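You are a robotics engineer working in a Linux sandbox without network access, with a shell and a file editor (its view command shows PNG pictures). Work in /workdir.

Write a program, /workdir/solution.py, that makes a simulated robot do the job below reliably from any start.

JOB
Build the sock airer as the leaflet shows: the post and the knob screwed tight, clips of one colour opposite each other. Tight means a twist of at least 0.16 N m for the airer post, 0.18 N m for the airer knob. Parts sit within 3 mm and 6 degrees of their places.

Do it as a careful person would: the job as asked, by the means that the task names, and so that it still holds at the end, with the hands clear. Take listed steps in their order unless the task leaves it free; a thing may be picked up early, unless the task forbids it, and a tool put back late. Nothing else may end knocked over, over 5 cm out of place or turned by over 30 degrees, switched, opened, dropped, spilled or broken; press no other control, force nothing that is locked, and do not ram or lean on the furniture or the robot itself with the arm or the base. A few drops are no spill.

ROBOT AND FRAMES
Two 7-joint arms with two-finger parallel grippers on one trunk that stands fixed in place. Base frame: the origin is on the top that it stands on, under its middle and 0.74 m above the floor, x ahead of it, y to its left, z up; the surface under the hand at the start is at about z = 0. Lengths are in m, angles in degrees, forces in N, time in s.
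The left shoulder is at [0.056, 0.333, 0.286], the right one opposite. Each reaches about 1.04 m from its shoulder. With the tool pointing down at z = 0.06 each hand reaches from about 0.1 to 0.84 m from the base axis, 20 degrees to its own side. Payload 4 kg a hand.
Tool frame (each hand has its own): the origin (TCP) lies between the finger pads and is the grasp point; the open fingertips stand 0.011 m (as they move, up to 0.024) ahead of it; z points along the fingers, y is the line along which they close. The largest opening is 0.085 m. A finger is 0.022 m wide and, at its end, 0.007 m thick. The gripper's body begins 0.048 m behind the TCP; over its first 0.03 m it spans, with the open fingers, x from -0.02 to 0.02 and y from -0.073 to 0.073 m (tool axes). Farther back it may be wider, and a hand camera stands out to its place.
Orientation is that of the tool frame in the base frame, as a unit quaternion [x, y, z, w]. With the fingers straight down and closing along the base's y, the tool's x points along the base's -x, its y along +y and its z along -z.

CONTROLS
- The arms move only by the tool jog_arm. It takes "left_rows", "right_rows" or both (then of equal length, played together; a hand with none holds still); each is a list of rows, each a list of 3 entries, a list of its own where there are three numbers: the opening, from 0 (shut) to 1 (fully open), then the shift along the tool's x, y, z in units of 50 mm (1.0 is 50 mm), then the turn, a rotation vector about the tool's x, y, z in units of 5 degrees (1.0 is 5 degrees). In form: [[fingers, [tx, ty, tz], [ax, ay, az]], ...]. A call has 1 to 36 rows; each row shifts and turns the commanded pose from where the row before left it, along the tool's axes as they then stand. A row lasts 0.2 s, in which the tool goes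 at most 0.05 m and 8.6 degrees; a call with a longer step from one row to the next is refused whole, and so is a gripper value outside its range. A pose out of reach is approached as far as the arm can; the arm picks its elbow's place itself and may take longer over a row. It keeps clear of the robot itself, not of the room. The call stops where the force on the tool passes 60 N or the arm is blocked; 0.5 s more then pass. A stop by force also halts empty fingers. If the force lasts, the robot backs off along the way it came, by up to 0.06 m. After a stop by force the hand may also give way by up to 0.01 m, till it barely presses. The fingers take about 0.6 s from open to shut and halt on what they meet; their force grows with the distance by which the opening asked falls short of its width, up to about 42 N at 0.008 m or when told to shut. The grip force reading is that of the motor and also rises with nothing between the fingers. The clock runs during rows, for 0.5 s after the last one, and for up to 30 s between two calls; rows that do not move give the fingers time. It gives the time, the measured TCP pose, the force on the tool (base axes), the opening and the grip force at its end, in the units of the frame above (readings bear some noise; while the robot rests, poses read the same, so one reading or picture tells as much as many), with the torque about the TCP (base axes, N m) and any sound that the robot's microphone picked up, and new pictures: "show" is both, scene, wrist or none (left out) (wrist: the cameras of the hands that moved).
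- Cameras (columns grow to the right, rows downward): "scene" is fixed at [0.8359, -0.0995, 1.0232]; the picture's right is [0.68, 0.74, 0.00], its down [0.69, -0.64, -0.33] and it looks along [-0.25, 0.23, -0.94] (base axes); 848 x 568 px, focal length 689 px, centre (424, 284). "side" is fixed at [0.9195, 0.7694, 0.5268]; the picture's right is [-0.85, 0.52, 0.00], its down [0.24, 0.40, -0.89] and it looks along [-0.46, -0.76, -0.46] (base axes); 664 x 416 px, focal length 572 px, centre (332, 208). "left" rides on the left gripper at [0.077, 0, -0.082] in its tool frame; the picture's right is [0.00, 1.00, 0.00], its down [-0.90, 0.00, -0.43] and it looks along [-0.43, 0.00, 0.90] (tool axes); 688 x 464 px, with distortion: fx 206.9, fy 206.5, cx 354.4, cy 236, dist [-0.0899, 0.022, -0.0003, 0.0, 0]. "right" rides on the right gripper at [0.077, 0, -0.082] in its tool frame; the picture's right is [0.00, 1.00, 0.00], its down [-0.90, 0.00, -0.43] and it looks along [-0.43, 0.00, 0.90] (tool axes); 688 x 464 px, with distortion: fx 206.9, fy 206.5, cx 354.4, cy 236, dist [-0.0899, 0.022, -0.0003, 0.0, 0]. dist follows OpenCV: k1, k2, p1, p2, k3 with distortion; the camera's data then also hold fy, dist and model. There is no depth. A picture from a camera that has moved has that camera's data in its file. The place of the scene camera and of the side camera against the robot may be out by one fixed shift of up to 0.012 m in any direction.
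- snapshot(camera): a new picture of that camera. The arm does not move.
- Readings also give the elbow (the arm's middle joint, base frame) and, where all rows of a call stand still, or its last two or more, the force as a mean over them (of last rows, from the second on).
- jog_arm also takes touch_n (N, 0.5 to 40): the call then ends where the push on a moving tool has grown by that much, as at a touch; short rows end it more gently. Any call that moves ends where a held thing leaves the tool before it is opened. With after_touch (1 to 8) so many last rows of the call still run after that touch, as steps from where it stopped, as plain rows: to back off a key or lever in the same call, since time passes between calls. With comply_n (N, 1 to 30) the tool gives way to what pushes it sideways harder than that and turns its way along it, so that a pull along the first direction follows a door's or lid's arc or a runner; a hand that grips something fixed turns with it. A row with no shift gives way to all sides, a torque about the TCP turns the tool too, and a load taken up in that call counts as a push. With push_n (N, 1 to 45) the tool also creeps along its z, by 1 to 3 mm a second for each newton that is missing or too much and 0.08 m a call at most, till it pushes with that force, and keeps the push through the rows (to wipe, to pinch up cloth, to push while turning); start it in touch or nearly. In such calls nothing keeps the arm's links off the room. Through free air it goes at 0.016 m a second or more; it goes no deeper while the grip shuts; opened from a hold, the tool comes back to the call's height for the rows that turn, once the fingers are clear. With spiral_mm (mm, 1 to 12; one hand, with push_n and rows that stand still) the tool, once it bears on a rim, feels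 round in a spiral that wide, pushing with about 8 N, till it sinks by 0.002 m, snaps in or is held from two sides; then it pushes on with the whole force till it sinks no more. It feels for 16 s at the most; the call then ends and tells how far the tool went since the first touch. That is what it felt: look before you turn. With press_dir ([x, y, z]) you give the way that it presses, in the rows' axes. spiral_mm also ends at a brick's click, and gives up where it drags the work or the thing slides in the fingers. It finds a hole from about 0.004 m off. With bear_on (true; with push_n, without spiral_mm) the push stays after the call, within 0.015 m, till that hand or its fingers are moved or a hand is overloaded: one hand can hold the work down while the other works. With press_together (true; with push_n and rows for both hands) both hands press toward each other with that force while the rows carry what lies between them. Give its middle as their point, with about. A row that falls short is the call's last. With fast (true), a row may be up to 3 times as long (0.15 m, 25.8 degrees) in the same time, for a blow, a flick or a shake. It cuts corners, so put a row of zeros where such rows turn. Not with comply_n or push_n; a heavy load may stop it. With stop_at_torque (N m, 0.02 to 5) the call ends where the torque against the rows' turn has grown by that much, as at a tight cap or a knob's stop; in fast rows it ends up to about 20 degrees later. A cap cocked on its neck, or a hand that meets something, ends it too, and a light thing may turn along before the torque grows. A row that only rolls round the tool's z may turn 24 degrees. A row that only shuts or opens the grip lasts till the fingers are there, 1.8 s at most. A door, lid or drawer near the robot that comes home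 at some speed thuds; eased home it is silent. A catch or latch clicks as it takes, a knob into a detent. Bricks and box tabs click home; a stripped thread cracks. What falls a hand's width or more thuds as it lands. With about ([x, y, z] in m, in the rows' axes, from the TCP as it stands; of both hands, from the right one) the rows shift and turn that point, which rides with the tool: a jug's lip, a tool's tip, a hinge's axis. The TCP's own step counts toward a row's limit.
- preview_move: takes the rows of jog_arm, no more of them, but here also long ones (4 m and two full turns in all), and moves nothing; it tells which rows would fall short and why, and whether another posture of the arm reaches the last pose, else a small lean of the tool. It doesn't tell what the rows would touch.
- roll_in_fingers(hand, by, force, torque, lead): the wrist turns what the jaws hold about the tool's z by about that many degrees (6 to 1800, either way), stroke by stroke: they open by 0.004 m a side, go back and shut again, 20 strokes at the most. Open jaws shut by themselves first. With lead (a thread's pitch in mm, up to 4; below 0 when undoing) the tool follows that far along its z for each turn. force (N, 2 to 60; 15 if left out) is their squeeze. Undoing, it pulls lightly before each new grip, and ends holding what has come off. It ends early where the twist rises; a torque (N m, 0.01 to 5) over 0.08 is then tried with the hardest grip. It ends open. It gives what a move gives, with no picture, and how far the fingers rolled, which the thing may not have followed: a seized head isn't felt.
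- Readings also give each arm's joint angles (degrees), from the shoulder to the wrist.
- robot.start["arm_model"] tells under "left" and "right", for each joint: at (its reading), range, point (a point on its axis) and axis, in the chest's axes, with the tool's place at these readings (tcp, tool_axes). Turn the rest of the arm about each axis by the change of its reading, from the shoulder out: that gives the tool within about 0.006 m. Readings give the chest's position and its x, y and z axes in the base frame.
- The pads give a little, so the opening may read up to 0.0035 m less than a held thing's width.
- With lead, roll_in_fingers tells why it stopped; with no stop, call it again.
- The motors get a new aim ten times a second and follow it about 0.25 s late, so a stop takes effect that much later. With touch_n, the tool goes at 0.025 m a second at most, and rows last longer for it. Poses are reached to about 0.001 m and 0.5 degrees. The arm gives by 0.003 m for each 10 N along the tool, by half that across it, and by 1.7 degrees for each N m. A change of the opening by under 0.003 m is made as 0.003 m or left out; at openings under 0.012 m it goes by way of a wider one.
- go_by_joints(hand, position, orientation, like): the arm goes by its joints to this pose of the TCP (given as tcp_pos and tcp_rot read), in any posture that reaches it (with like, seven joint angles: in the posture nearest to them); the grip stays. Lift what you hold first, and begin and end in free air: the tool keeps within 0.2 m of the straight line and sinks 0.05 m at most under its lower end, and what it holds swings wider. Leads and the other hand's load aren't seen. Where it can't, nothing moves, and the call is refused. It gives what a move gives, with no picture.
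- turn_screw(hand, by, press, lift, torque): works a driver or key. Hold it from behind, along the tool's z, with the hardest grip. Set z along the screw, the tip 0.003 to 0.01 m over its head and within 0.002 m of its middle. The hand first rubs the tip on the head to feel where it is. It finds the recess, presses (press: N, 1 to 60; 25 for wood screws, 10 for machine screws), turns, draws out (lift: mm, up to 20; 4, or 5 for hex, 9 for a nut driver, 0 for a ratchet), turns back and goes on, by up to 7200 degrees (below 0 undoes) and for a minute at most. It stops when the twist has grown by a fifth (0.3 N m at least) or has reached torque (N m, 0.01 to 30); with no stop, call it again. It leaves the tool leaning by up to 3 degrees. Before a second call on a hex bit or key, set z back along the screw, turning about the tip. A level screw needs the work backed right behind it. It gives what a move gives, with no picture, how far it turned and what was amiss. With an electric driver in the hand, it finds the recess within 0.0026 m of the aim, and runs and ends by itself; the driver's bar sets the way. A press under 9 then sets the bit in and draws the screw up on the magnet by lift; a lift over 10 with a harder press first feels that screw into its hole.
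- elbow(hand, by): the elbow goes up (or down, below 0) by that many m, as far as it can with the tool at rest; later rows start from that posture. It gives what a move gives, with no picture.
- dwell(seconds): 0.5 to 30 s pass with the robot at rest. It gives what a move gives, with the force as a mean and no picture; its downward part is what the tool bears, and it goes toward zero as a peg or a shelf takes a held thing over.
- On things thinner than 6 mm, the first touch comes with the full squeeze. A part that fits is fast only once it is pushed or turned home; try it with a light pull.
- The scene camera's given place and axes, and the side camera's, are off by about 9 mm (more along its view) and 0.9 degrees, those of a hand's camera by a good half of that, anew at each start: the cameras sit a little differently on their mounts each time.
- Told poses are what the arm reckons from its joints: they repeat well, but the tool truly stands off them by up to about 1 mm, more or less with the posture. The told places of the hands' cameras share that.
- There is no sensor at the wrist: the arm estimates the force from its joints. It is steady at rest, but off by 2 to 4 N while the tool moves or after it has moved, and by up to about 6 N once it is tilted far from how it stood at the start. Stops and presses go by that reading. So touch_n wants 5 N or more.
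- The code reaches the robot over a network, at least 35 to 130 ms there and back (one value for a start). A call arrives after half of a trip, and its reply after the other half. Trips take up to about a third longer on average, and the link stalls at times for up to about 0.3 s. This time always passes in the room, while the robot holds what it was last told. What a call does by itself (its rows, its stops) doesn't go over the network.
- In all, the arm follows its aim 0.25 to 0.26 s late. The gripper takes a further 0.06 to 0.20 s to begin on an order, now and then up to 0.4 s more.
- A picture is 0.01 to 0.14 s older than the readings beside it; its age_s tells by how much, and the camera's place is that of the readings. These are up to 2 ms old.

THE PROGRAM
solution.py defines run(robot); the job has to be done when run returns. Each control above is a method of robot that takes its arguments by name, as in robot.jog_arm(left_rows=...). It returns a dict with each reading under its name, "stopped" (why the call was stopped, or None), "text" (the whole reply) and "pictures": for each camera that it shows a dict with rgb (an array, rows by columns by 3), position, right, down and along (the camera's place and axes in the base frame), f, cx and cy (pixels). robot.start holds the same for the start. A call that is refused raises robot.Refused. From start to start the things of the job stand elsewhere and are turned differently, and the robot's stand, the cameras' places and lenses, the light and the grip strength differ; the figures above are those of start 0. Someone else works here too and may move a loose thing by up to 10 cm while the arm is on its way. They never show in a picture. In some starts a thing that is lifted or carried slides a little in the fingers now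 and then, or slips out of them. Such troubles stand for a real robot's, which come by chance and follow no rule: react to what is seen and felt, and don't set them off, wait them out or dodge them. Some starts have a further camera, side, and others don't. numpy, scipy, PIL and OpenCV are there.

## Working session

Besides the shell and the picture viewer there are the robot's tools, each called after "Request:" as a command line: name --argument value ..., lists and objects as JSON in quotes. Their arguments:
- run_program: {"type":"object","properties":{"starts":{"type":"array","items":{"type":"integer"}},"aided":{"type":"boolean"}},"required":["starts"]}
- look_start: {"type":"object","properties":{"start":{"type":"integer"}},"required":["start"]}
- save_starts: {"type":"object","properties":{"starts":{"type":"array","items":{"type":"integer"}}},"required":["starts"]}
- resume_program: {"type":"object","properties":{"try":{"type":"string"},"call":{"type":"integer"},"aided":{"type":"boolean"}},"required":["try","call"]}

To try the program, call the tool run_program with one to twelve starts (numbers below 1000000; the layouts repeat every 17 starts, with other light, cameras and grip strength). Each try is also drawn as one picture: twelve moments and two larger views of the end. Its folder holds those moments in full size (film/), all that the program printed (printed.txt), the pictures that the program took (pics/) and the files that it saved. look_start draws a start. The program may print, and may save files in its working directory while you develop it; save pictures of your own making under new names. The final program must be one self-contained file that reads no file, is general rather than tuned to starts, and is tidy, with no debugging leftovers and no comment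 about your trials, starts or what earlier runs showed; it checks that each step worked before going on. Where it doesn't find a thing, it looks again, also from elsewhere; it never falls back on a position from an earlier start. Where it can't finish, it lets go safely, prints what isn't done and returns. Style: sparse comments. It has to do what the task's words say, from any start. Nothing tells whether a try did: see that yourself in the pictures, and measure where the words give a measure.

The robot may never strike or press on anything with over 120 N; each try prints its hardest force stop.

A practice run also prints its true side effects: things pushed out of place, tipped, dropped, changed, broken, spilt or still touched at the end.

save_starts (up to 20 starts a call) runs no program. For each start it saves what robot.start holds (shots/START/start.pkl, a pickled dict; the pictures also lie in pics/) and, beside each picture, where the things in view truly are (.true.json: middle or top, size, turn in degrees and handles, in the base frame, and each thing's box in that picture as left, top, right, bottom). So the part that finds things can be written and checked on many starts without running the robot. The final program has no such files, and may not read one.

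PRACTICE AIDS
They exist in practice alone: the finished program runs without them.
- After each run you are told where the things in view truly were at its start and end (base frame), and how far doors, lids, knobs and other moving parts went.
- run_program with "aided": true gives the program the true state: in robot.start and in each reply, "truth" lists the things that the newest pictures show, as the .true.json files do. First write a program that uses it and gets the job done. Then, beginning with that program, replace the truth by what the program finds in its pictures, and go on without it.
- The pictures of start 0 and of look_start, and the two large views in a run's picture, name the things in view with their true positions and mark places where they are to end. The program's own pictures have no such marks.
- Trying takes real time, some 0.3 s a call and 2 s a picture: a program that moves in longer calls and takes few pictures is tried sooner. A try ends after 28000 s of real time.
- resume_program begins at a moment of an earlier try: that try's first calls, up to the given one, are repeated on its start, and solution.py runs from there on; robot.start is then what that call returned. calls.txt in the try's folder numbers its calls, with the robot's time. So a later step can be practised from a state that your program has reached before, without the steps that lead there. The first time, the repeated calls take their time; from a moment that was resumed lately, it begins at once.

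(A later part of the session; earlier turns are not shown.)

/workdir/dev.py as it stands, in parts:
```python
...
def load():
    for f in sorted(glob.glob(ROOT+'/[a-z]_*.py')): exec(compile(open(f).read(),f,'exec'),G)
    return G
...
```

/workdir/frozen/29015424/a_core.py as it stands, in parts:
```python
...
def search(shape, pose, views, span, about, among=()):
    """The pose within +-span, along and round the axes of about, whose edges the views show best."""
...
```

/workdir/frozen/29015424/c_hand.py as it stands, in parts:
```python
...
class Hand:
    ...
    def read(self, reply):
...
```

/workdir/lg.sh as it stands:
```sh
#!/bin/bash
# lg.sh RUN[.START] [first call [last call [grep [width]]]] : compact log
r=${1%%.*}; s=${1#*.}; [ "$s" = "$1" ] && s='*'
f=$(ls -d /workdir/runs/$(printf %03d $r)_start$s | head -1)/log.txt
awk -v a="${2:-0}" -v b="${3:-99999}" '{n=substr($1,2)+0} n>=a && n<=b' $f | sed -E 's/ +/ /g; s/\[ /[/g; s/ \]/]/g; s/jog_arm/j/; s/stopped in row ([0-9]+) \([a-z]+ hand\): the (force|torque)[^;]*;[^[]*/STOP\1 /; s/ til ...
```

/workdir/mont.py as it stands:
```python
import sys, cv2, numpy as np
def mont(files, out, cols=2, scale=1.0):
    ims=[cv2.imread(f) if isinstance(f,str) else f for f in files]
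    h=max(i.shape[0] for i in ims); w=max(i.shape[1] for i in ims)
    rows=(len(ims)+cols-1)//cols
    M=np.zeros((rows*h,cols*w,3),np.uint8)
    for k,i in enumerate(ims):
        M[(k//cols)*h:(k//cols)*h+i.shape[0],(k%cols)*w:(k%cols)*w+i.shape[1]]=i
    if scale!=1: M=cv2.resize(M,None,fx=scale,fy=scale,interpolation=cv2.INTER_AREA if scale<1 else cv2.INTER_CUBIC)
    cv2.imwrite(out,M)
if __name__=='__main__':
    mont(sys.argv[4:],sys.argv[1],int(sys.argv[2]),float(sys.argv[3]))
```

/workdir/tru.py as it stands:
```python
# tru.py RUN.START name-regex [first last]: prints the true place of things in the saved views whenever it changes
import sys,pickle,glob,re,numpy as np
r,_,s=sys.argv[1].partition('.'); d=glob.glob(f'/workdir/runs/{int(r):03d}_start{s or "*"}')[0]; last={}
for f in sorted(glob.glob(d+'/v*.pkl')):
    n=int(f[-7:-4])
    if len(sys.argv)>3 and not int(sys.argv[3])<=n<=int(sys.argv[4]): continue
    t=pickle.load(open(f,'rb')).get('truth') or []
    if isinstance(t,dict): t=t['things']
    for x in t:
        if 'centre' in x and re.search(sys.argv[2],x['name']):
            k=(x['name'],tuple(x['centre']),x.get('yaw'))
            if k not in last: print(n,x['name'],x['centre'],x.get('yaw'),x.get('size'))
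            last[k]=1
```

```bash
cd /workdir && ./lg.sh 33.34 0 75 'STEP|NOTE|fit|FAIL| j ' 190 | sed -n 20,110p
```

```text
[21 t28 p5] j r 4 [471.6 -199.5 210.2] F [0.1, -1.2, -0.4] Tz -0.28 w 85.10 q [60 34 68 99 -34 70 -56] 
[23 t30 p6] fit HUB [6] 1.00 [475.21 -187.26 3.68] hd -21.62 d [0.18 11.99 -0.32 0. 0. 0.04]
[24 t31 p6] j r 3 [404.8 -221.7 209.7] F [-0.8, 0.8, 0.3] Tz -0.27 w 85.10 q [70 26 73 112 -28 64 -57] 
[25 t32 p6] j r 3 [404.7 -221.8 154.9] F [-0.5, 0.3, -0.3] Tz -0.25 w 85.10 q [65 31 68 117 -35 56 -50] 
[27 t33 p7] fit HUB [7] 1.00 [474.92 -186.93 4.48] hd -21.62 d [-0.22 12.18 0.48 0. 0. 0.04]
[27 t33 p7] fit HUB [3, 4, 5, 6, 7] 1.00 [473.34 -192.83 4.] hd -22.01 d [0.04 -0.07 -0. 0. 0. -0.35] mount [1.81 -4.02 -1.51 0.02 0.28 0.55]
[27 t33 p7] STEP 1 setting the post on the foot
[28 t35 p7] j r 4 [405.5 -221.5 234.9] F [-0.9, -0.2, -0.6] Tz -0.28 w 85.10 q [73 24 76 109 -26 68 -59] 
[29 t38 p7] j r 10 [432.9 120.2 244.2] F [-0.8, 0.3, 0.3] Tz -0.33 w 85.10 q [74 48 57 60 -38 88 -72] 
[31 t39 p8] fit FOOT [8] 0.84 [485.66 71.16 -0.46] hd 0.00 d [-0.72 5.51 -0.46 0. 0. 0.]
[32 t42 p8] j r 11 [509.1 -242.9 245.9] F [-0.5, -0.2, 1.2] Tz -0.36 w 85.10 q [53 37 72 90 -36 79 -67] 
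[33 t43 p8] j r 2 [509.1 -242.3 235.9] F [-2.6, -0.2, 0.6] Tz -0.08 w 85.10 q [53 38 72 91 -36 78 -67] 
[35 t44 p9] fit POST [9] 0.34 [503.79 -315.43 15.03] tilt 86.99 hd 10.41 d [-0.29 -0.58 -5.97 0.9 -0.01 -0.05]
[35 t44 p9] fit POST [9] 0.68 [591.02 -298.49 15.57] tilt 87.48 hd -168.32 d [-0.36 1.07 3.03 -0.34 0.48 0.02]
[35 t44 p9] fit POST [9] 0.36 [537.09 -313.53 3.88] hd 0.00 d [-10.64 -6.87 -0.12 0. 0. 0.]
[36 t46 p9] j r 2 [528.8 -256. 236.1] F [-0.3, 0.0, -0.2] Tz -0.16 w 85.10 q [49 39 70 88 -37 79 -66] 
[37 t47 p9] j r 5 [528. -256.8 106.4] F [-1.5, -0.6, -0.3] Tz -0.21 w 85.10 q [45 48 62 99 -47 63 -58] 
[39 t48 p10] fit POST [10] 0.71 [591.08 -299.64 16.65] tilt 88.46 hd -170.05 d [-1.07 1.14 0.23 1.33 0.98 -0.06]
[40 t50 p10] j r 2 [528.1 -256.7 106.7] F [-1.5, -0.6, -0.3] Tz -0.22 w 28.90 q [45 48 62 99 -47 63 -58] 
[41 t51 p10] j r 2 [528.6 -256.2 110.] F [-1.3, 0.8, -0.5] Tz -0.10 w 28.90 q [45 48 62 99 -47 64 -58] 
[42 t54 p10] j r 13 [542.4 -309.2 109.2] F [-1.5, 0.3, -0.7] Tz -0.21 w 28.90 q [46 50 75 113 -71 59 -109] 
[43 t56 p10] j r 3 [541.9 -308.9 59.9] F [-0.5, -0.4, -0.4] Tz -0.15 w 28.90 q [43 54 69 115 -79 55 -103] 
[45 t57 p11] fit POST [11] 0.60 [591.86 -299.96 16.85] tilt 88.46 hd -170.05 d [-0.23 0.45 -0.71 0. -0. -0.]
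[46 t60 p11] j r 10 {'touch_n': 7} [542.4 -308.8 32.] F [-0.2, 0.9, 0.9] Tz -0.04 w 28.90 q [42 58 66 116 -85 54 -99] 
[47 t61 p11] j r 2 [542.3 -308.9 32.] F [-1.7, -0.1, 0.6] Tz -0.12 w 21.80 q [42 58 66 117 -85 53 -99] 
[48 t62 p11] j r 5 [542.1 -308.8 56.9] F [-1.7, 0.3, -1.6] Tz -0.19 w 21.80 q [44 55 69 116 -80 54 -102] 
[49 t64 p11] j r 5 [541.3 -309.4 199.7] F [-2.3, 0.1, -1.7] Tz -0.33 w 21.80 q [52 43 84 107 -58 66 -119] 
[50 t72 p11] j r 36 [541.6 -128.4 200.3] F [-4.8, 1.2, -2.2] Tz -0.89 w 21.80 q [-13 29 -16 126 74 -37 -26] 
[51 t74 p11] j r 10 [540.2 -82.8 199.2] F [-4.0, 2.2, -0.1] Tz -0.64 w 21.80 q [-12 60 -17 76 129 -85 -47] 
[52 t75 p11] j r 3 [540.9 -83.3 156.3] F [-4.1, 2.3, -1.6] Tz -0.84 w 21.80 q [-12 64 -16 75 129 -83 -43] 
[54 t77 p12] fit POST [12] 0.69 [534.7 -69.1 105.94] tilt 1.08 hd 109.66 d [0.56 0.56 -0.16 0.18 -1.24 -0.]
[54 t77 p12] fit POST [12] 0.70 [534.58 -68.71 105.4] tilt 1.38 hd 109.66 d [0.97 0.55 -0.7 0.2 -1.54 0.]
[54 t77 p12] fit POST [12] 0.69 [534.58 -68.69 105.4] tilt 1.42 hd 109.66 d [0.99 0.54 -0.69 0.2 -1.58 0.]
[54 t77 p12] fit FOOT [12] 0.90 [485.19 71.96 -0.17] hd 0.00 d [-0.47 0.8 -0.17 0. 0. 0.]
[55 t79 p12] j r 8 [490.6 58.8 157.9] F [-5.1, 2.8, -2.3] Tz -0.80 w 21.80 q [0 61 -21 85 121 -68 -42] 
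[56 t81 p12] j r 5 [490.2 58.6 111.] F [-3.3, 2.0, -1.1] Tz -0.65 w 21.80 q [0 66 -20 84 121 -66 -38] 
[57 t84 p12] j r 11 {'touch_n': 6} [489.9 59.2 98.4] F [-5.3, 2.9, -0.9] Tz -0.69 w 21.80 q [0 68 -21 83 121 -65 -38] 
[59 t85 p13] fit POST [13] 0.72 [484.04 72.51 47.45] tilt 0.14 hd 109.99 d [0.32 0.05 -0.5 0.01 -0.15 -0.]
[59 t85 p13] fit POST [13] 0.72 [484.03 72.56 47.37] tilt 0.13 hd 109.99 d [0.37 0.05 -0.58 0.01 -0.14 0.]
[59 t85 p13] fit POST [13] 0.72 [484.03 72.56 47.37] tilt 0.13 hd 109.99 d [0.37 0.05 -0.58 0.01 -0.14 0.]
[59 t85 p13] fit FOOT [13] 0.78 [485.83 71.45 0.04] hd 0.00 d [0.64 -0.51 0.04 0. 0. 0.]
[59 t85 p13] fit FOOT [12, 13] 0.72 [485.63 71.15 0.01] hd 0.00 d [-0.2 -0.3 0.01 0. 0. 0.]
[59 t85 p13] NOTE off [1.82 1.04 0.45 0.12 -0.08 0.28]
[60 t86 p13] j r 2 {'touch_n': 6} [491.7 57.9 98.] F [-2.9, 3.2, -1.9] Tz -0.45 w 21.80 q [0 68 -21 84 121 -65 -37] 
[62 t88 p14] fit POST [14] 0.70 [485.81 71.43 46.69] tilt 0.07 hd 109.52 d [0.02 -0.02 -0.09 -0.01 0.02 -0.]
[62 t88 p14] fit POST [14] 0.70 [485.81 71.43 46.68] tilt 0.07 hd 109.52 d [0.02 -0.02 -0.11 -0.02 0.03 -0.]
[62 t88 p14] fit POST [14] 0.70 [485.81 71.43 46.68] tilt 0.07 hd 109.52 d [0.02 -0.02 -0.11 -0.02 0.03 -0.]
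[62 t88 p14] fit FOOT [14] 0.43 [487.09 70.99 0.18] hd 0.00 d [1.46 -0.16 0.18 0. 0. 0.]
[62 t88 p14] fit FOOT [14] 0.51 [484.26 80.26 0.04] hd 0.00 d [-1.37 9.11 0.04 0. 0. 0.]
[62 t88 p14] fit FOOT [12, 14] 0.47 [484.12 80.01 -0.17] hd 0.00 d [-0.14 -0.25 -0.17 0. 0. 0.]
[62 t88 p14] NOTE off [-8.84 1.52 -0.31 0.07 -0. -0.19]
[63 t90 p14] j r 8 {'touch_n': 6} [490.7 66.4 98.5] F [-3.4, 2.0, -1.2] Tz -0.73 w 21.80 q [1 68 -21 83 120 -64 -38] 
[65 t92 p15] fit POST [15] 0.71 [484.88 79.98 47.08] tilt 0.08 hd 109.52 d [-0.02 -0.01 -0.01 -0.01 0.02 -0.]
[65 t92 p15] fit POST [15] 0.72 [484.88 79.98 47.08] tilt 0.09 hd 109.52 d [-0.02 -0.01 -0.01 -0.01 0.02 -0.]
[65 t92 p15] fit POST [15] 0.72 [484.88 79.98 47.08] tilt 0.09 hd 109.52 d [-0.02 -0.01 -0.01 -0.01 0.02 -0.]
[65 t92 p15] fit FOOT [15] 0.35 [486.76 80.44 -0.14] hd 0.00 d [2.5 0.18 -0.14 0. 0. 0.]
[65 t92 p15] fit FOOT [15] 0.53 [483.99 88.81 0.03] hd 0.00 d [-0.27 8.55 0.03 0. 0. 0.]
[65 t92 p15] fit FOOT [12, 15] 0.32 [482.8 90.61 -0.28] hd 0.00 d [-1.19 1.8 -0.28 0. 0. 0.]
[65 t92 p15] NOTE off [-8.6 2.14 0.08 0.08 0.02 -0.2]
[66 t100 p15] j r 36 {'touch_n': 6} [491.2 74.3 96.] F [-4.0, 2.4, -1.5] Tz -0.80 w 21.80 q [2 68 -21 83 120 -64 -38] 
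[67 t101 p15] j r 1 {'touch_n': 6} [491.3 74.2 95.9] F [-4.0, 2.4, -1.5] Tz -0.80 w 21.80 q [2 68 -21 83 120 -64 -38] 
[68 t105 p15] j r 18 {'touch_n': 6} [491.6 73.6 88.9] F [-4.3, 2.6, -1.1] Tz -0.75 w 21.80 q [2 69 -21 82 120 -64 -37] 
[69 t107 p15] j r 9 {'touch_n': 6} [491.8 73.2 79.2] F [-3.6, 2.1, 3.2] Tz -0.55 w 21.80 q [2 70 -21 82 120 -64 -36] 
[71 t108 p16] fit POST [16] 0.65 [485.8 86.63 28.05] tilt 0.10 hd 109.54 d [-0.01 -0.04 -0.06 -0.01 0.05 -0.]
[71 t108 p16] fit POST [16] 0.65 [485.8 86.61 28.] tilt 0.13 hd 109.54 d [-0.02 -0.02 -0.11 -0.01 0.09 -0.]
[71 t108 p16] fit POST [16] 0.65 [485.8 86.62 28.01] tilt 0.12 hd 109.54 d [-0.01 -0.03 -0.1 -0.01 0.09 -0.]
[71 t108 p16] NOTE depth -4.94 [1.84 -2.14] 0.10
[72 t110 p16] j r 2 [491.6 73.3 78.1] F [-3.8, 3.3, -0.1] Tz -0.42 w 35.50 q [2 70 -21 82 120 -64 -36] 
[73 t111 p16] j r 4 [491.9 73.2 103.1] F [-4.2, 0.9, -0.7] Tz -0.54 w 35.50 q [1 67 -21 83 120 -64 -38] 
[74 t112 p16] j r 2 [492.5 73.4 138.3] F [-3.9, 2.1, -1.3] Tz -0.63 w 35.50 q [2 63 -21 83 120 -66 -41] 
```

```bash
cd /workdir && for s in 22 23 24 26 27 29 31 33 34 37 45 47; do echo "== $s"; ./lg.sh 33.$s 0 9999 'TROUBLE|FAIL|skews|twist' 150 | head -14; done
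```

```text
== 22
[87 t219 p16] roll_in_fingers r 0 {'by': 1440, 'force': 20, 'torque': 0.12, 'lead': 1.5} [515. 8.3 127.7] F [-0.6, -1.2, 0.2] Tz 0.00 w 44.40 q [46 44
[100 t242 p17] NOTE twist 16.17 -0.09 0.03 True
[287 t513 p58] NOTE TROUBLE an arm is nowhere to be seen
[405 t772 p80] roll_in_fingers r 0 {'by': 1440, 'force': 20, 'torque': 0.12, 'lead': 1.5} [515. 8.4 184.3] F [-1.5, 0.5, -1.4] Tz -0.11 w 43.50 q [47 
[418 t798 p81] NOTE twist 28.17 0.34 -0.01 True
[428 t812 p83] NOTE skews [-5.41 -5.25 -3.29 -4.91] [514.77 8.76] -4.07
[463 t867 p84] NOTE skews [-4.06 -3.78 -3.16 -4.49] [514.66 8.76] -0.44
[498 t922 p85] NOTE skews [-3.26 -3.39 -3.05 -4.02] [514.81 8.79] 2.72
[533 t978 p86] NOTE TROUBLE the arms do not stay in line
[538 t983 p87] NOTE skews [-2.41 -3.16 -2.97 -3.87] [514.83 8.71] 6.10
[573 t1039 p88] NOTE skews [-2.05 -2.74 -3.04 -3.92] [514.8 8.63] 9.46
[608 t1094 p89] NOTE skews [-1.6 -2.46 -2.97 -3.5] [514.69 8.81] 12.14
[643 t1150 p90] NOTE TROUBLE the arms do not stay in line
[648 t1156 p91] NOTE skews [-1.72 -2.3 -3.04 -3.57] [514.69 8.8] 15.16
== 23
[91 t231 p17] roll_in_fingers r 0 {'by': 1440, 'force': 20, 'torque': 0.12, 'lead': 1.5} [507.5 57.4 127.7] F [-0.1, 0.3, -1.7] Tz 0.18 w 44.90 q [48 
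[104 t261 p18] NOTE twist 44.87 0.27 0.09 False
[108 t270 p18] NOTE twist 8.32 -0.20 0.07 True
[395 t787 p76] roll_in_fingers r 0 {'by': 1440, 'force': 20, 'torque': 0.12, 'lead': 1.5} [508. 57.3 184.2] F [0.1, 0.6, -0.2] Tz 0.09 w 44.90 q [49 4
[408 t814 p77] NOTE twist 45.10 0.49 0.08 False
[418 t828 p79] NOTE skews [-0.82 -0.24 0.32 -0.32] [508.66 60.32] -9.87
[583 t1091 p113] NOTE skews [-0.92 0.06 0.79 0.19] [508.68 60.34] -9.85
== 24
[77 t189 p17] roll_in_fingers r 0 {'by': 1440, 'force': 20, 'torque': 0.12, 'lead': 1.5} [488.1 13.8 127.7] F [0.3, 0.2, 0.0] Tz -0.04 w 44.80 q [49 4
[90 t216 p18] NOTE twist 44.63 0.29 -0.13 False
[222 t401 p46] NOTE TROUBLE the part does not sit in its place
[267 t478 p54] NOTE TROUBLE the left hand does not get where it should
[290 t524 p58] NOTE TROUBLE the left hand does not get where it should
[313 t570 p62] NOTE TROUBLE the left hand does not get where it should
[336 t616 p66] NOTE TROUBLE the left hand does not get where it should
[361 t670 p70] NOTE TROUBLE the left hand does not get where it should
[361 t670 p70] FAIL Trouble('the left hand does not get where it should') ['File "/workdir/dev.py", line 73, in main', '29015424/e_job.py", line 449, 
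== 26
[87 t219 p16] roll_in_fingers r 0 {'by': 1440, 'force': 20, 'torque': 0.12, 'lead': 1.5} [496.8 -6.9 128.5] F [0.6, 0.3, -1.7] Tz 0.03 w 44.70 q [46 4
[100 t242 p17] NOTE twist 16.58 -0.02 0.13 True
[387 t744 p75] roll_in_fingers r 0 {'by': 1440, 'force': 20, 'torque': 0.12, 'lead': 1.5} [497.3 -7.8 183.6] F [0.6, -0.4, -0.7] Tz 0.05 w 44.70 q [47
[400 t771 p76] NOTE twist 31.65 0.58 0.12 True
[410 t784 p78] NOTE skews [-2.36 -1.94 -0.3 -2.29] [496.93 -7.98] 6.54
[437 t824 p79] NOTE skews [-2.35 -1.96 -0.3 -2.26] [497.03 -8.14] 8.29
[464 t864 p80] NOTE skews [-2.21 -1.77 -0.21 -2.26] [496.96 -7.94] 10.29
[615 t1101 p110] NOTE skews [-2.44 -1.42 -0.45 -2.14] [497.28 -7.9] 10.42
[634 t1131 p111] NOTE skews [-2.22 -1.38 -0.42 -2.1] [497.18 -7.88] 12.36
[653 t1160 p112] NOTE skews [-2.23 -1.41 -0.35 -2.21] [497.07 -7.98] 14.54
== 27
[88 t227 p16] roll_in_fingers r 0 {'by': 1440, 'force': 20, 'torque': 0.12, 'lead': 1.5} [507.7 31.5 127.6] F [-1.6, 3.0, 1.6] Tz 0.02 w 44.90 q [47 4
[101 t253 p17] NOTE twist 32.08 0.04 0.12 True
[396 t782 p75] roll_in_fingers r 0 {'by': 1440, 'force': 20, 'torque': 0.12, 'lead': 1.5} [507.8 30.4 183.5] F [-1.4, 0.9, 0.6] Tz -0.13 w 44.90 q [48
[409 t813 p76] NOTE twist 44.66 0.30 0.01 False
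[419 t827 p78] NOTE skews [-0.24 -0.43 -0.11 0.15] [507. 30.54] -2.48
[571 t1072 p108] NOTE skews [-0.5 -0.41 0.21 0.17] [506.68 30.45] -2.31
== 29
[75 t123 p17] NOTE TROUBLE the part does not go in
[117 t280 p23] roll_in_fingers r 0 {'by': 1440, 'force': 20, 'torque': 0.12, 'lead': 1.5} [481.3 65.4 129.3] F [-0.6, 0.9, -0.3] Tz -0.08 w 44.80 q [5
[130 t307 p24] NOTE twist 45.41 0.34 0.00 False
[418 t830 p82] roll_in_fingers r 0 {'by': 1440, 'force': 20, 'torque': 0.12, 'lead': 1.5} [481.6 65.3 185.1] F [1.2, 0.6, -0.8] Tz -0.02 w 44.80 q [53
[431 t859 p83] NOTE twist 44.89 0.01 -0.06 False
[435 t870 p83] NOTE twist 24.06 0.20 -0.12 True
[445 t884 p85] NOTE skews [0.04 -0.37 -0.22 -0.4] [487.3 67.38] -6.69
[599 t1132 p116] NOTE skews [0.13 -0.39 -0.26 -0.49] [487.37 66.91] -6.72
== 31
[63 t90 p14] NOTE TROUBLE the airer is not where it was
[73 t114 p14] NOTE TROUBLE the part has left the right hand
[96 t139 p20] NOTE TROUBLE the post is nowhere to be seen
[117 t161 p26] NOTE TROUBLE the post is nowhere to be seen
[138 t183 p32] NOTE TROUBLE the post is nowhere to be seen
[151 t202 p34] NOTE TROUBLE the fingers did not close on the part
[164 t219 p35] NOTE TROUBLE the fingers did not close on the part
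[177 t236 p36] NOTE TROUBLE the fingers did not close on the part
[190 t254 p37] NOTE TROUBLE the fingers did not close on the part
[203 t271 p38] NOTE TROUBLE the fingers did not close on the part
[216 t289 p39] NOTE TROUBLE the fingers did not close on the part
[216 t289 p39] FAIL Trouble('the fingers did not close on the part') ['File "/workdir/dev.py", line 73, in main', '29015424/e_job.py", line 449, in pe
== 33
[58 t83 p13] NOTE TROUBLE the airer is not where it was
[95 t223 p19] roll_in_fingers r 0 {'by': 1440, 'force': 20, 'torque': 0.12, 'lead': 1.5} [489.8 70.3 128.6] F [-0.1, 0.8, 0.0] Tz 0.08 w 44.80 q [52 4
[108 t248 p20] NOTE twist 21.59 0.08 0.11 True
[399 t772 p79] roll_in_fingers r 0 {'by': 1440, 'force': 20, 'torque': 0.12, 'lead': 1.5} [489.7 70.4 185.3] F [-0.6, 0.8, 0.4] Tz 0.07 w 44.80 q [51 
[412 t798 p80] NOTE twist 33.95 0.40 0.13 True
[422 t812 p82] NOTE skews [-0.16 -0.64 -0.3 -0.46] [490.21 70.7] 8.54
[570 t1050 p111] NOTE skews [-0.11 -0.5 -0.12 -0.34] [490.07 70.79] 8.43
== 34
[76 t114 p17] NOTE TROUBLE the part does not sit in its place
[106 t156 p23] NOTE TROUBLE the post is nowhere to be seen
[127 t179 p29] NOTE TROUBLE the post is nowhere to be seen
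[148 t203 p35] NOTE TROUBLE the post is nowhere to be seen
[169 t226 p41] NOTE TROUBLE the post is nowhere to be seen
[190 t249 p47] NOTE TROUBLE the post is nowhere to be seen
[190 t249 p47] FAIL Trouble('the post is nowhere to be seen') ['File "/workdir/dev.py", line 73, in main', '29015424/e_job.py", line 449, in persist',
== 37
[60 t83 p13] NOTE TROUBLE the airer is not where it was
[73 t100 p15] NOTE TROUBLE the airer is not where it was
[107 t237 p20] roll_in_fingers r 0 {'by': 1440, 'force': 20, 'torque': 0.12, 'lead': 1.5} [469.4 -14.1 128.4] F [1.4, -0.3, -0.5] Tz 0.11 w 44.50 q [5
[120 t260 p21] NOTE twist 17.00 -0.08 0.09 True
[218 t398 p42] NOTE TROUBLE the part does not sit in its place
[267 t460 p52] NOTE TROUBLE the part does not sit in its place
[312 t537 p60] NOTE TROUBLE the left hand does not get where it should
[337 t589 p64] NOTE TROUBLE the left hand does not get where it should
[362 t641 p68] NOTE TROUBLE the left hand does not get where it should
[387 t692 p72] NOTE TROUBLE the left hand does not get where it should
[412 t744 p76] NOTE TROUBLE the left hand does not get where it should
[412 t744 p76] FAIL Trouble('the left hand does not get where it should') ['File "/workdir/dev.py", line 73, in main', '29015424/e_job.py", line 449, 
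== 45
[90 t220 p17] roll_in_fingers r 0 {'by': 1440, 'force': 20, 'torque': 0.12, 'lead': 1.5} [506.9 -30.2 128.4] F [2.5, -1.2, -0.7] Tz -0.15 w 44.90 q [4
[103 t247 p18] NOTE twist 44.97 0.10 -0.18 False
[238 t438 p46] NOTE TROUBLE the part does not sit in its place
[283 t516 p54] NOTE TROUBLE the left hand does not get where it should
[308 t568 p58] NOTE TROUBLE the left hand does not get where it should
[333 t620 p62] NOTE TROUBLE the left hand does not get where it should
[358 t672 p66] NOTE TROUBLE the left hand does not get where it should
[383 t724 p70] NOTE TROUBLE the left hand does not get where it should
[383 t724 p70] FAIL Trouble('the left hand does not get where it should') ['File "/workdir/dev.py", line 73, in main', '29015424/e_job.py", line 449, 
== 47
[96 t231 p18] roll_in_fingers r 0 {'by': 1440, 'force': 20, 'torque': 0.12, 'lead': 1.5} [528.4 -96.4 129.1] F [2.4, 1.8, 0.8] Tz -0.05 w 44.50 q [38 
[109 t256 p19] NOTE twist 19.42 -0.01 0.06 True
[211 t405 p41] NOTE TROUBLE the part does not sit in its place
[419 t804 p81] roll_in_fingers r 0 {'by': 1440, 'force': 20, 'torque': 0.12, 'lead': 1.5} [529.2 -96.1 185.3] F [1.0, 2.9, 2.1] Tz 0.13 w 44.50 q [42 
[432 t832 p82] NOTE twist 44.64 0.17 0.12 False
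[436 t841 p82] NOTE twist 9.97 0.10 0.07 True
[444 t849 p84] NOTE skews [-0.15 -0.4 -0.2 -0.36] [530.26 -96.22] -13.98
[598 t1112 p113] NOTE skews [-0.19 -0.29 -0.19 -0.29] [530.49 -96.15] -14.00
[601 t1115 p114] NOTE TROUBLE one of the orange clips is not in its eye
[607 t1122 p115] NOTE skews [-0.09 -0.25 -0.16 -0.26] [530.21 -96.07] -14.06
[610 t1125 p116] NOTE TROUBLE one of the orange clips is not in its eye
[616 t1131 p117] NOTE skews [-0.03 -0.23 -0.15 -0.18] [530.24 -95.89] -14.05
[619 t1134 p118] NOTE TROUBLE one of the orange clips is not in its eye
[625 t1140 p119] NOTE skews [-0.15 -0.33 -0.22 -0.33] [530.18 -95.94] -13.98
```

```bash
cd /workdir && ls runs/033_start23 | grep -v '^v[0-9]' | head -40; cat runs/033_start23/printed.txt | head; python3 - <<'E'
import pickle,glob
f=sorted(glob.glob('/workdir/runs/033_start23/v*.pkl'))[-1]
t=pickle.load(open(f,'rb'))['truth']
for x in t: print(x)
E
```

```text
calls.txt
ck_0.pkl
ck_1.pkl
ck_10.pkl
ck_11.pkl
ck_12.pkl
ck_13.pkl
ck_14.pkl
ck_15.pkl
ck_16.pkl
ck_17.pkl
ck_2.pkl
ck_3.pkl
ck_4.pkl
ck_5.pkl
ck_6.pkl
ck_7.pkl
ck_8.pkl
ck_9.pkl
film
film.png
fits.pkl
log.txt
pics
printed.txt
solution.py

[588 t1099 p114]     jog_arm l 2  [449.8
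{'name': 'airer foot', 'centre': [0.509, 0.06, 0.021], 'size': [0.128, 0.128, 0.042], 'yaw': 145.0, 'tilt': 0, 'foot_top_z': [0.0, 0.042]}
{'name': 'airer hub', 'centre': [0.509, 0.06, 0.128], 'size': [0.056, 0.056, 0.02], 'yaw': -10.0, 'tilt': 0, 'foot_top_z': [0.118, 0.138]}
{'name': 'airer arm', 'centre': [0.499, -0.003, 0.134], 'size': [0.105, 0.028, 0.028], 'yaw': -99.0, 'tilt': 0, 'foot_top_z': [0.12, 0.148]}
{'name': 'orange sock clip', 'centre': [0.493, -0.042, 0.121], 'size': [0.026, 0.026, 0.078], 'yaw': 75.0, 'tilt': 0, 'foot_top_z': [0.082, 0.16]}
{'name': 'airer arm', 'centre': [0.446, 0.07, 0.134], 'size': [0.105, 0.028, 0.028], 'yaw': 171.0, 'tilt': 0, 'foot_top_z': [0.12, 0.148]}
{'name': 'blue sock clip', 'centre': [0.61, 0.041, 0.121], 'size': [0.026, 0.026, 0.078], 'yaw': 82.0, 'tilt': 0, 'foot_top_z': [0.082, 0.16]}
{'name': 'airer arm', 'centre': [0.52, 0.124, 0.134], 'size': [0.105, 0.028, 0.028], 'yaw': 80.0, 'tilt': 0, 'foot_top_z': [0.12, 0.148]}
{'name': 'orange sock clip', 'centre': [0.526, 0.162, 0.121], 'size': [0.026, 0.026, 0.078], 'yaw': 95.0, 'tilt': 0, 'foot_top_z': [0.082, 0.16]}
{'name': 'airer arm', 'centre': [0.573, 0.048, 0.134], 'size': [0.105, 0.028, 0.028], 'yaw': -11.0, 'tilt': 0, 'foot_top_z': [0.12, 0.148]}
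{'name': 'blue sock clip', 'centre': [0.408, 0.076, 0.121], 'size': [0.026, 0.026, 0.078], 'yaw': 79.0, 'tilt': 0, 'foot_top_z': [0.082, 0.16]}
{'name': 'lock disc', 'centre': [0.51, 0.06, 0.153], 'size': [0.054, 0.054, 0.01], 'yaw': 10.0, 'tilt': 0, 'foot_top_z': [0.148, 0.158]}
{'name': 'airer post', 'centre': [0.509, 0.06, 0.1], 'size': [0.03, 0.03, 0.144], 'yaw': -104.0, 'tilt': 0, 'foot_top_z': [0.028, 0.172]}
{'name': 'airer knob', 'centre': [0.509, 0.06, 0.177], 'size': [0.03, 0.03, 0.039], 'yaw': 89.0, 'tilt': 0, 'foot_top_z': [0.158, 0.197]}
{'name': 'airer arm tray', 'centre': [0.522, 0.319, 0.037], 'size': [0.228, 0.268, 0.074], 'yaw': 87.0, 'tilt': 0, 'foot_top_z': [0.0, 0.074]}
{'name': 'sock airer leaflet', 'centre': [0.246, -0.022, 0.133], 'size': [0.42, 0.193, 0.265], 'yaw': 84.0, 'tilt': 0, 'foot_top_z': [0.0, 0.265]}
{'name': 'airer post tray', 'centre': [0.524, -0.225, 0.009], 'size': [0.228, 0.268, 0.017], 'yaw': 90.0, 'tilt': 0, 'foot_top_z': [0.0, 0.017]}
```

```bash
cd /workdir && python3 dv.py 33.34 12 13 14 -15 && python3 tru.py 33.34 'foot|post' 1 17
```

```text
1 airer foot [0.487, 0.071, 0.021] 154.0 [0.128, 0.128, 0.042]
1 airer post [0.521, -0.313, 0.019] 11.0 [0.03, 0.03, 0.144]
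1 airer post tray [0.524, -0.225, 0.009] 90.0 [0.228, 0.268, 0.017]
12 airer post [0.536, -0.071, 0.177] -69.0 [0.03, 0.03, 0.144]
13 airer post [0.485, 0.072, 0.119] -69.0 [0.03, 0.03, 0.144]
14 airer post [0.487, 0.071, 0.119] -69.0 [0.03, 0.03, 0.144]
15 airer post [0.486, 0.079, 0.119] -69.0 [0.03, 0.03, 0.144]
16 airer post [0.487, 0.086, 0.1] -69.0 [0.03, 0.03, 0.144]
17 airer post [0.492, 0.159, 0.055] -59.0 [0.03, 0.03, 0.144]
```

View /workdir/view/a.png

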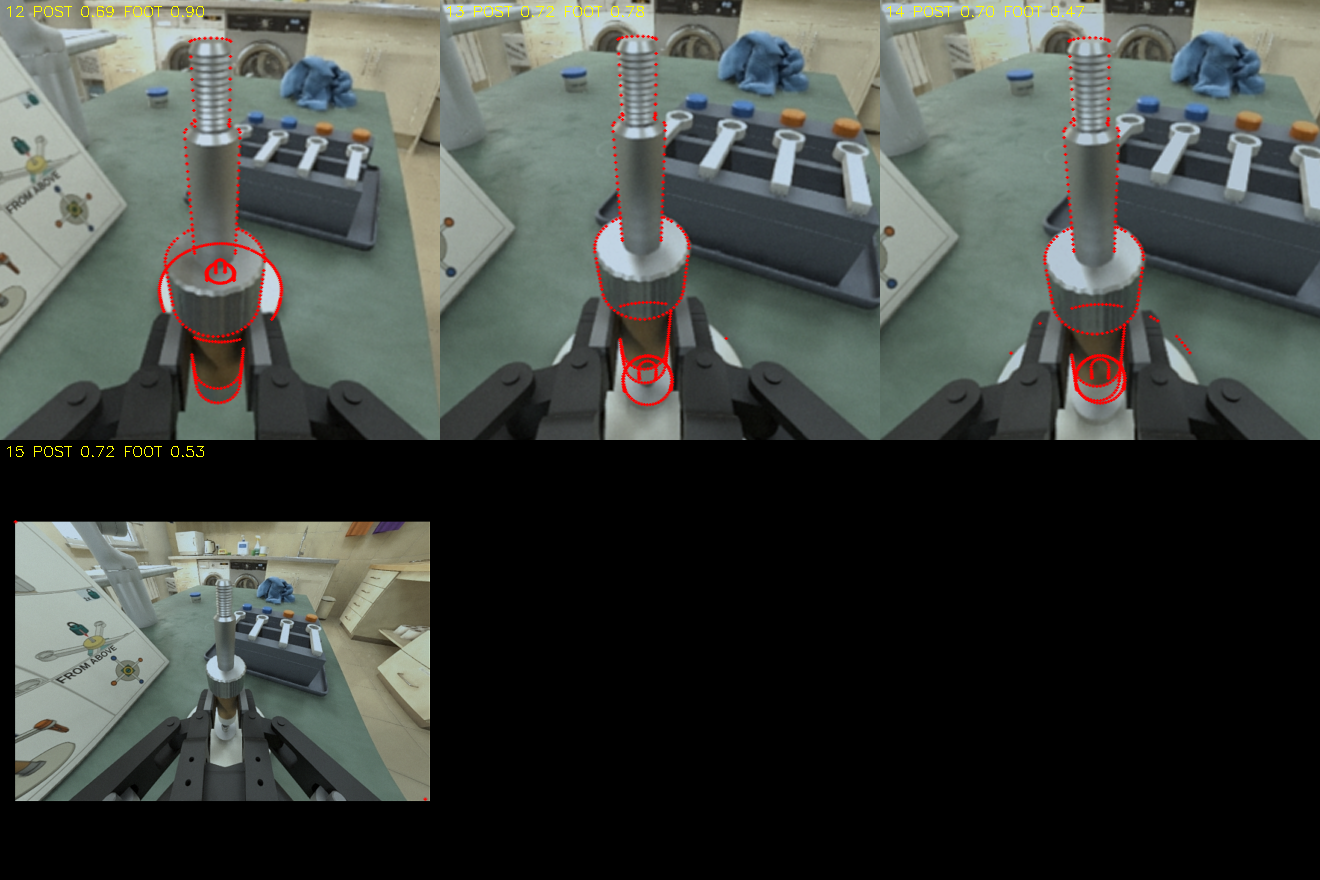

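```bash
cd /workdir && python3 - <<'E'
import glob,re,collections
D=collections.defaultdict(list); S=collections.defaultdict(list)
for d in sorted(glob.glob('runs/03[23]_*')):
    step=None
    for l in open(d+'/log.txt'):
        m=re.search(r'STEP \d+ (.*)',l)
        if m: step=re.sub(r' \d','',m.group(1))
        m=re.search(r'NOTE depth (\S+)',l)
        if m: D[step].append(float(m.group(1)))
        if 'NOTE spiral' in l: D[step].append('S')
for k,v in D.items(): print(k,v)
E
for s in 31 33 37 29; do echo == $s; ./lg.sh 33.$s 45 80 'fit FOOT|NOTE' 130 | head -16; done
```

```text
setting the post on the foot [-0.09, -1.7, 0.77, -1.06, -0.96, -0.17, -1.04, 0.05, -1.29, -0.8, -1.29, -0.86, 7.8, 'S', 6.45, -1.23, -0.92, -4.94, -0.34, -0.67, -0.86]
setting the hub [0.27, -0.14, 0.09, 0.16, 0.15, 0.21, 0.11, 0.09, 0.13, 0.06, -0.7, 0.11, -0.08, 0.08, 0.2, -0.05, 0.58]
setting arm [0.57, -0.22, -0.22, 0.07, -0.48, -0.06, -0.53, -0.45, -0.67, -0.65, -0.39, -0.01, 0.22, -0.4, -0.74, -0.12, -0.1, 15.94, 'S', -0.76, -0.47, -0.01, -0.23, -0.55, -0.56, -0.25, -0.61, -0.35, -0.66, -0.5, -0.43, -0.73, 17.27, 'S', -0.68, -0.9, -0.37, -0.39, -0.82, -0.52, -0.22, -0.9, 27.56, 'S', 27.53, 27.21, 'S', 27.13, 27.51, 'S', 26.98, 27.08, 'S', 26.85, 27.38, 'S', 26.96, -0.76, -0.91, -1.36, -1.04, -0.17, -0.27, -0.7, -0.05, -0.53, -1.16, -0.73, -0.28, -0.62, -0.28, -0.35, -0.18, -0.83, -0.62, 27.27, 'S', 27.34, 27.33, 'S', 26.86, 27.35, 'S', 27.07, 27.21, 'S', 27.17, 27.37, 'S', 26.99, -0.7, -0.56, 27.55, 'S', 27.28, 27.57, 'S', 27.46, 27.6, 'S', 27.31, 27.4, 'S', 27.27, 27.28, 'S', 27.16, -0.76, -0.57, -0.73, -0.95]
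setting the lock disc [-0.43, 0.24, -0.25, 0.4, -0.19, 0.29, -0.02, 0.23, -0.02, -0.72, -0.02, -0.12, -0.02, 0.24]
setting the knob [-0.27, -0.01, -0.32, -0.34, -0.49, -0.71, -0.6, -0.64, -0.65, -1.31, -0.64, -0.6, -0.57, -0.87]
hanging clip [1.26, 1.47, 1.3, 1.38, 0.97, 0.88, 1.2, 0.96, 0.73, 1.44, 0.48, 0.95, 0.7, 1.44, 1.15, 1.11, 0.71, 1.43, 1.58, 0.66, 1.76, 3.33, 3.38, 2.27, 1.09, -0.2, 0.98, 1.68, -0.31, 0.96, 1.29, 0.45, 1.46, 1.44, 0.78, 1.46, 0.33, 0.67, 1.23, 1.82, 0.63, 0.76, 0.34, 0.75, 0.93, 0.61, 0.57, 0.97, -1.27, 0.36, 2.31, 0.92, 0.6, 0.14]
== 31
[55 t79 p12] fit FOOT [12] 0.88 [473.87 -119.75 -0.19] hd 0.00 d [0.56 -0.7 -0.19 0. 0. 0.]
[60 t87 p13] fit FOOT [13] 0.66 [474.18 -119.99 0.19] hd 0.00 d [0.31 -0.24 0.19 0. 0. 0.]
[60 t87 p13] fit FOOT [13] 0.66 [474.18 -120. 0.19] hd 0.00 d [0.32 -0.25 0.19 0. 0. 0.]
[60 t87 p13] fit FOOT [12, 13] 0.73 [474.01 -120. -0.08] hd 0.00 d [-0.18 -0.01 -0.08 0. 0. 0.]
[60 t87 p13] NOTE off [1.41 1.08 0.53 -0.07 -0.43 0.07]
[63 t90 p14] fit FOOT [14] 0.49 [474.42 -120.21 0.21] hd 0.00 d [0.41 -0.21 0.21 0. 0. 0.]
[63 t90 p14] fit FOOT [14] 0.49 [474.42 -120.21 0.21] hd 0.00 d [0.41 -0.21 0.21 0. 0. 0.]
[63 t90 p14] NOTE TROUBLE the airer is not where it was
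[73 t114 p14] NOTE TROUBLE the part has left the right hand
[80 t123 p15] fit FOOT [15] 0.68 [474.13 -119.84 -0.12] hd 0.00 d [0.13 0.16 -0.12 0. 0. 0.]
[80 t123 p15] fit FOOT [15] 0.69 [474.13 -119.84 -0.12] hd 0.00 d [0.13 0.16 -0.12 0. 0. 0.]
[80 t123 p15] fit FOOT [15] 0.69 [474.13 -119.84 -0.12] hd 0.00 d [0.13 0.16 -0.12 0. 0. 0.]
[80 t123 p15] fit FOOT [15] 0.68 [474.13 -119.84 -0.12] hd 0.00 d [0.13 0.16 -0.12 0. 0. 0.]
== 33
[53 t75 p12] fit FOOT [12] 0.90 [489.59 70.25 -0.07] hd 0.00 d [-0.34 -0.83 -0.07 0. 0. 0.]
[58 t83 p13] fit FOOT [13] 0.47 [489.59 70.44 0.05] hd 0.00 d [0.01 0.19 0.05 0. 0. 0.]
[58 t83 p13] fit FOOT [13] 0.49 [489.69 70.36 0.05] hd 0.00 d [0.1 0.1 0.05 0. 0. 0.]
[58 t83 p13] NOTE TROUBLE the airer is not where it was
[66 t93 p14] fit FOOT [14] 1.00 [489.42 71.45 -0.26] hd 0.00 d [-0.16 1.19 -0.26 0. 0. 0.]
[71 t101 p15] fit FOOT [15] 0.87 [489.75 70.96 0.11] hd 0.00 d [0.33 -0.49 0.11 0. 0. 0.]
[71 t101 p15] fit FOOT [14, 15] 0.89 [489.71 70.92 -0.04] hd 0.00 d [-0.05 -0.04 -0.04 0. 0. 0.]
[71 t101 p15] NOTE off [1.66 -0.95 0.11 -0.2 -0.34 0.01]
[74 t104 p16] fit FOOT [16] 0.66 [489.79 71.08 0.04] hd 0.00 d [0.08 0.16 0.04 0. 0. 0.]
[74 t104 p16] fit FOOT [16] 0.40 [490.82 67.01 0.02] hd 0.00 d [1.11 -3.9 0.02 0. 0. 0.]
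[74 t104 p16] fit FOOT [14, 16] 0.80 [489.62 71.22 -0.22] hd 0.00 d [-0.17 0.14 -0.22 0. 0. 0.]
[74 t104 p16] NOTE off [-0.03 -0.47 -0.2 -0.1 0.15 -0.01]
[79 t114 p17] NOTE depth -0.92 [-0.56 0.64] 0.46
== 37
[55 t75 p12] fit FOOT [12] 0.89 [469.79 -13.77 -0.35] hd 0.00 d [0.4 -0.18 -0.35 0. 0. 0.]
[60 t83 p13] fit FOOT [13] 0.36 [471.56 -13.97 0.04] hd 0.00 d [1.77 -0.2 0.04 0. 0. 0.]
[60 t83 p13] fit FOOT [13] 0.48 [471.81 -14.49 0.02] hd 0.00 d [2.02 -0.72 0.02 0. 0. 0.]
[60 t83 p13] NOTE TROUBLE the airer is not where it was
[68 t92 p14] fit FOOT [14] 0.93 [469.79 -13.67 -0.29] hd 0.00 d [-0. 0.1 -0.29 0. 0. 0.]
[73 t100 p15] fit FOOT [15] 0.43 [472.21 -14.57 -0.02] hd 0.00 d [2.43 -0.9 -0.02 0. 0. 0.]
[73 t100 p15] fit FOOT [15] 0.47 [468.14 -18.69 0.02] hd 0.00 d [-1.64 -5.02 0.02 0. 0. 0.]
[73 t100 p15] NOTE TROUBLE the airer is not where it was
== 29
[54 t77 p12] fit FOOT [12] 0.98 [482.27 66.16 -0.14] hd 0.00 d [0.9 0.1 -0.14 0. 0. 0.]
[59 t86 p13] fit FOOT [13] 0.64 [482.24 65.39 -0.16] hd 0.00 d [-0.03 -0.77 -0.16 0. 0. 0.]
[59 t86 p13] fit FOOT [13] 0.52 [485.94 60.05 -0.02] hd 0.00 d [3.67 -6.11 -0.02 0. 0. 0.]
[59 t86 p13] fit FOOT [12, 13] 0.79 [482.44 65.44 -0.12] hd 0.00 d [0.21 0.05 -0.12 0. 0. 0.]
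[59 t86 p13] NOTE off [1.36 0.92 -0.45 -0.02 -0.58 0.11]
[62 t88 p14] fit FOOT [14] 0.69 [481.98 64.24 0.01] hd 0.00 d [-0.46 -1.19 0.01 0. 0. 0.]
[62 t88 p14] fit FOOT [14] 0.68 [483.17 63.24 0.08] hd 0.00 d [0.73 -2.2 0.08 0. 0. 0.]
[62 t88 p14] fit FOOT [12, 14] 0.78 [483.22 62.84 1.67] hd 0.00 d [1.24 -1.41 1.67 0. 0. 0.]
[62 t88 p14] NOTE off [3.87 -0.42 -0.91 -0.06 -0.12 0.09]
[65 t92 p15] fit FOOT [15] 0.88 [483.35 62.83 0.05] hd 0.00 d [0.13 -0.01 0.05 0. 0. 0.]
[65 t92 p15] fit FOOT [12, 15] 0.86 [483.53 62.23 1.53] hd 0.00 d [0.19 -0.6 1.53 0. 0. 0.]
[65 t92 p15] NOTE off [-0.56 0.19 -0. -0.07 0.39 0.07]
[70 t102 p16] NOTE depth 7.80 [0.39 -0.03] 0.20
[71 t119 p16] NOTE spiral None
[73 t120 p17] NOTE depth 6.45 [3.7 -1.14] 1.77
[75 t123 p17] NOTE TROUBLE the part does not go in
```

```bash
cd /workdir && cat > stat1.py <<'E'
import glob,re,collections,sys,numpy as np
# support of the mark in close views (those followed by NOTE off) per step
S=collections.defaultdict(list)
for d in sorted(glob.glob(sys.argv[1])):
    step=None; L=open(d+'/log.txt').read().split('\n')
    for i,l in enumerate(L):
        m=re.search(r'STEP \d+ (.*)',l)
        if m: step=re.sub(r' \d','',m.group(1))
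        if 'NOTE off' in l:
            pre=l.split(']')[0]; F=[re.search(r'fit (\w+) \[([\d, ]+)\] (\S+) .* d \[(.*)\]',x) for x in L[max(0,i-12):i] if x.startswith(pre) and ' fit ' in x]
            mark=F[-1].group(1); one=[f for f in F if f.group(1)==mark and ',' not in f.group(2)]
            if one: S[step].append((max(float(f.group(3)) for f in one),float(one[0].group(3)),np.hypot(*map(float,one[0].group(4).split()[:2]))))
for k,v in S.items():
    v=np.array(v); print(k,len(v),'best',np.percentile(v[:,0],[0,10,50]).round(2),'first',np.percentile(v[:,1],[0,10,50]).round(2),'shift',np.percentile(v[:,2],[50,90,100]).round(2))
E
python3 stat1.py 'runs/03[23]_*'; python3 tru.py 33.29 'foot' 1 23
```

```text
setting the post on the foot 35 best [0.51 0.64 0.78] first [0.35 0.63 0.77] shift [0.77 2.52 2.81]
setting the hub 18 best [0.85 0.87 0.9 ] first [0.85 0.87 0.9 ] shift [0.32 0.52 1.05]
setting arm 88 best [0.7  0.78 0.88] first [0.7  0.78 0.88] shift [0.47 1.23 1.85]
setting the lock disc 15 best [0.57 0.61 0.84] first [0.57 0.61 0.84] shift [0.34 3.13 4.1 ]
setting the knob 15 best [0.81 0.84 0.92] first [0.81 0.84 0.92] shift [0.39 0.75 1.11]
hanging clip 68 best [0.65 0.71 0.85] first [0.65 0.71 0.85] shift [0.41 0.78 1.41]
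1 airer foot [0.482, 0.066, 0.021] -65.0 [0.128, 0.128, 0.042]
```

```bash
cd /workdir && for d in runs/03[23]_*; do awk '/STEP 9 /{p=1} /STEP 10 /{p=0} p' $d/log.txt | grep -E 'fit HUB|NOTE' | sed -E 's/ +/ /g' | awk -v d=${d#runs/} '{print d, $0}' | grep -E 'HUB \[[0-9, ]+\] 0\.[0-6]|off|depth' | cut -c1-150; done | grep -B1 -A4 'fit HUB' | head -50
```

```text
032_start18 [326 t574 p62] NOTE depth -0.43 [0.28 0.14] 0.48
032_start19 [309 t553 p58] fit HUB [58] 0.41 [463.64 -15.35 118.03] tilt 0.00 hd 6.34 d [ 3.54 -2.28 0.03 0. 0. -0.2 ]
032_start19 [321 t568 p60] fit HUB [60] 0.66 [459.88 -16.04 117.92] tilt 0.00 hd 6.43 d [-0.19 -2.52 -0.08 0. 0. -0.12]
032_start19 [321 t568 p60] NOTE off [-0.52 0.32 0.05 0.07 -0.33 0.1 ]
032_start19 [326 t581 p61] NOTE depth 0.24 [0.61 0.4 ] 0.16
032_start20 [340 t591 p62] NOTE off [-0.38 0.38 -0.29 0.09 -0.04 0.26]
032_start20 [345 t603 p63] NOTE depth -0.25 [-0.17 0.4 ] 0.19
--
032_start21 [320 t579 p59] NOTE depth 0.40 [-1.03 -0.12] 0.24
032_start25 [326 t606 p60] fit HUB [60] 0.61 [479.47 -7.44 117.88] tilt 0.00 hd 17.51 d [-0.17 -2.97 -0.12 0. 0. -0.2 ]
032_start25 [326 t606 p60] NOTE off [ 0.09 -0.08 -0.4 0.25 -0.03 0.28]
032_start25 [331 t618 p61] NOTE depth -0.19 [ 0.35 -0.15] 0.37
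032_start30 [328 t586 p60] fit HUB [60] 0.57 [524.84 -97.81 117.9 ] tilt 0.00 hd -0.48 d [ 0.05 -4.1 -0.1 0. 0. -0.19]
032_start30 [328 t586 p60] fit HUB [59, 60] 0.66 [524.81 -93.72 117.91] tilt 0.00 hd -0.29 d [-0.06 4.1 -0.09 0. 0. 0.19]
032_start30 [328 t586 p60] NOTE off [ 0.82 -0.64 -0.62 -0.24 -0.15 -0.13]
032_start30 [333 t599 p61] NOTE depth 0.29 [0.16 0.14] 0.25
032_start32 [326 t596 p59] fit HUB [59] 0.62 [441.81 113.53 118.23] tilt 0.00 hd 14.89 d [-0.13 -3.23 0.23 0. 0. -0.17]
032_start32 [326 t596 p59] NOTE off [-0.01 -0.38 -0.63 -0.11 -0.28 -0.24]
032_start32 [331 t609 p60] NOTE depth -0.02 [0.1 0.64] 0.28
033_start22 [349 t606 p70] NOTE off [-0.3 0.08 -0.27 0.07 -0.3 -0.14]
033_start22 [354 t619 p71] NOTE depth 0.23 [0.39 0.26] 0.25
--
033_start26 [336 t587 p66] NOTE depth -0.72 [-0.05 0.43] 0.14
033_start27 [339 t612 p65] fit HUB [65] 0.57 [509.54 27.56 118.28] tilt 0.00 hd 14.27 d [ 0.34 -2.84 0.28 0. 0. -0.26]
033_start27 [339 t612 p65] NOTE off [ 0.67 -0.19 0.27 -0.11 -0.14 -0.11]
033_start27 [344 t625 p66] NOTE depth -0.02 [-0.39 0.68] 0.32
033_start29 [362 t652 p72] NOTE off [ 0.55 0.35 0.22 0.15 -0.58 -0.05]
033_start29 [367 t666 p73] NOTE depth -0.12 [0.57 0.35] 0.17
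```

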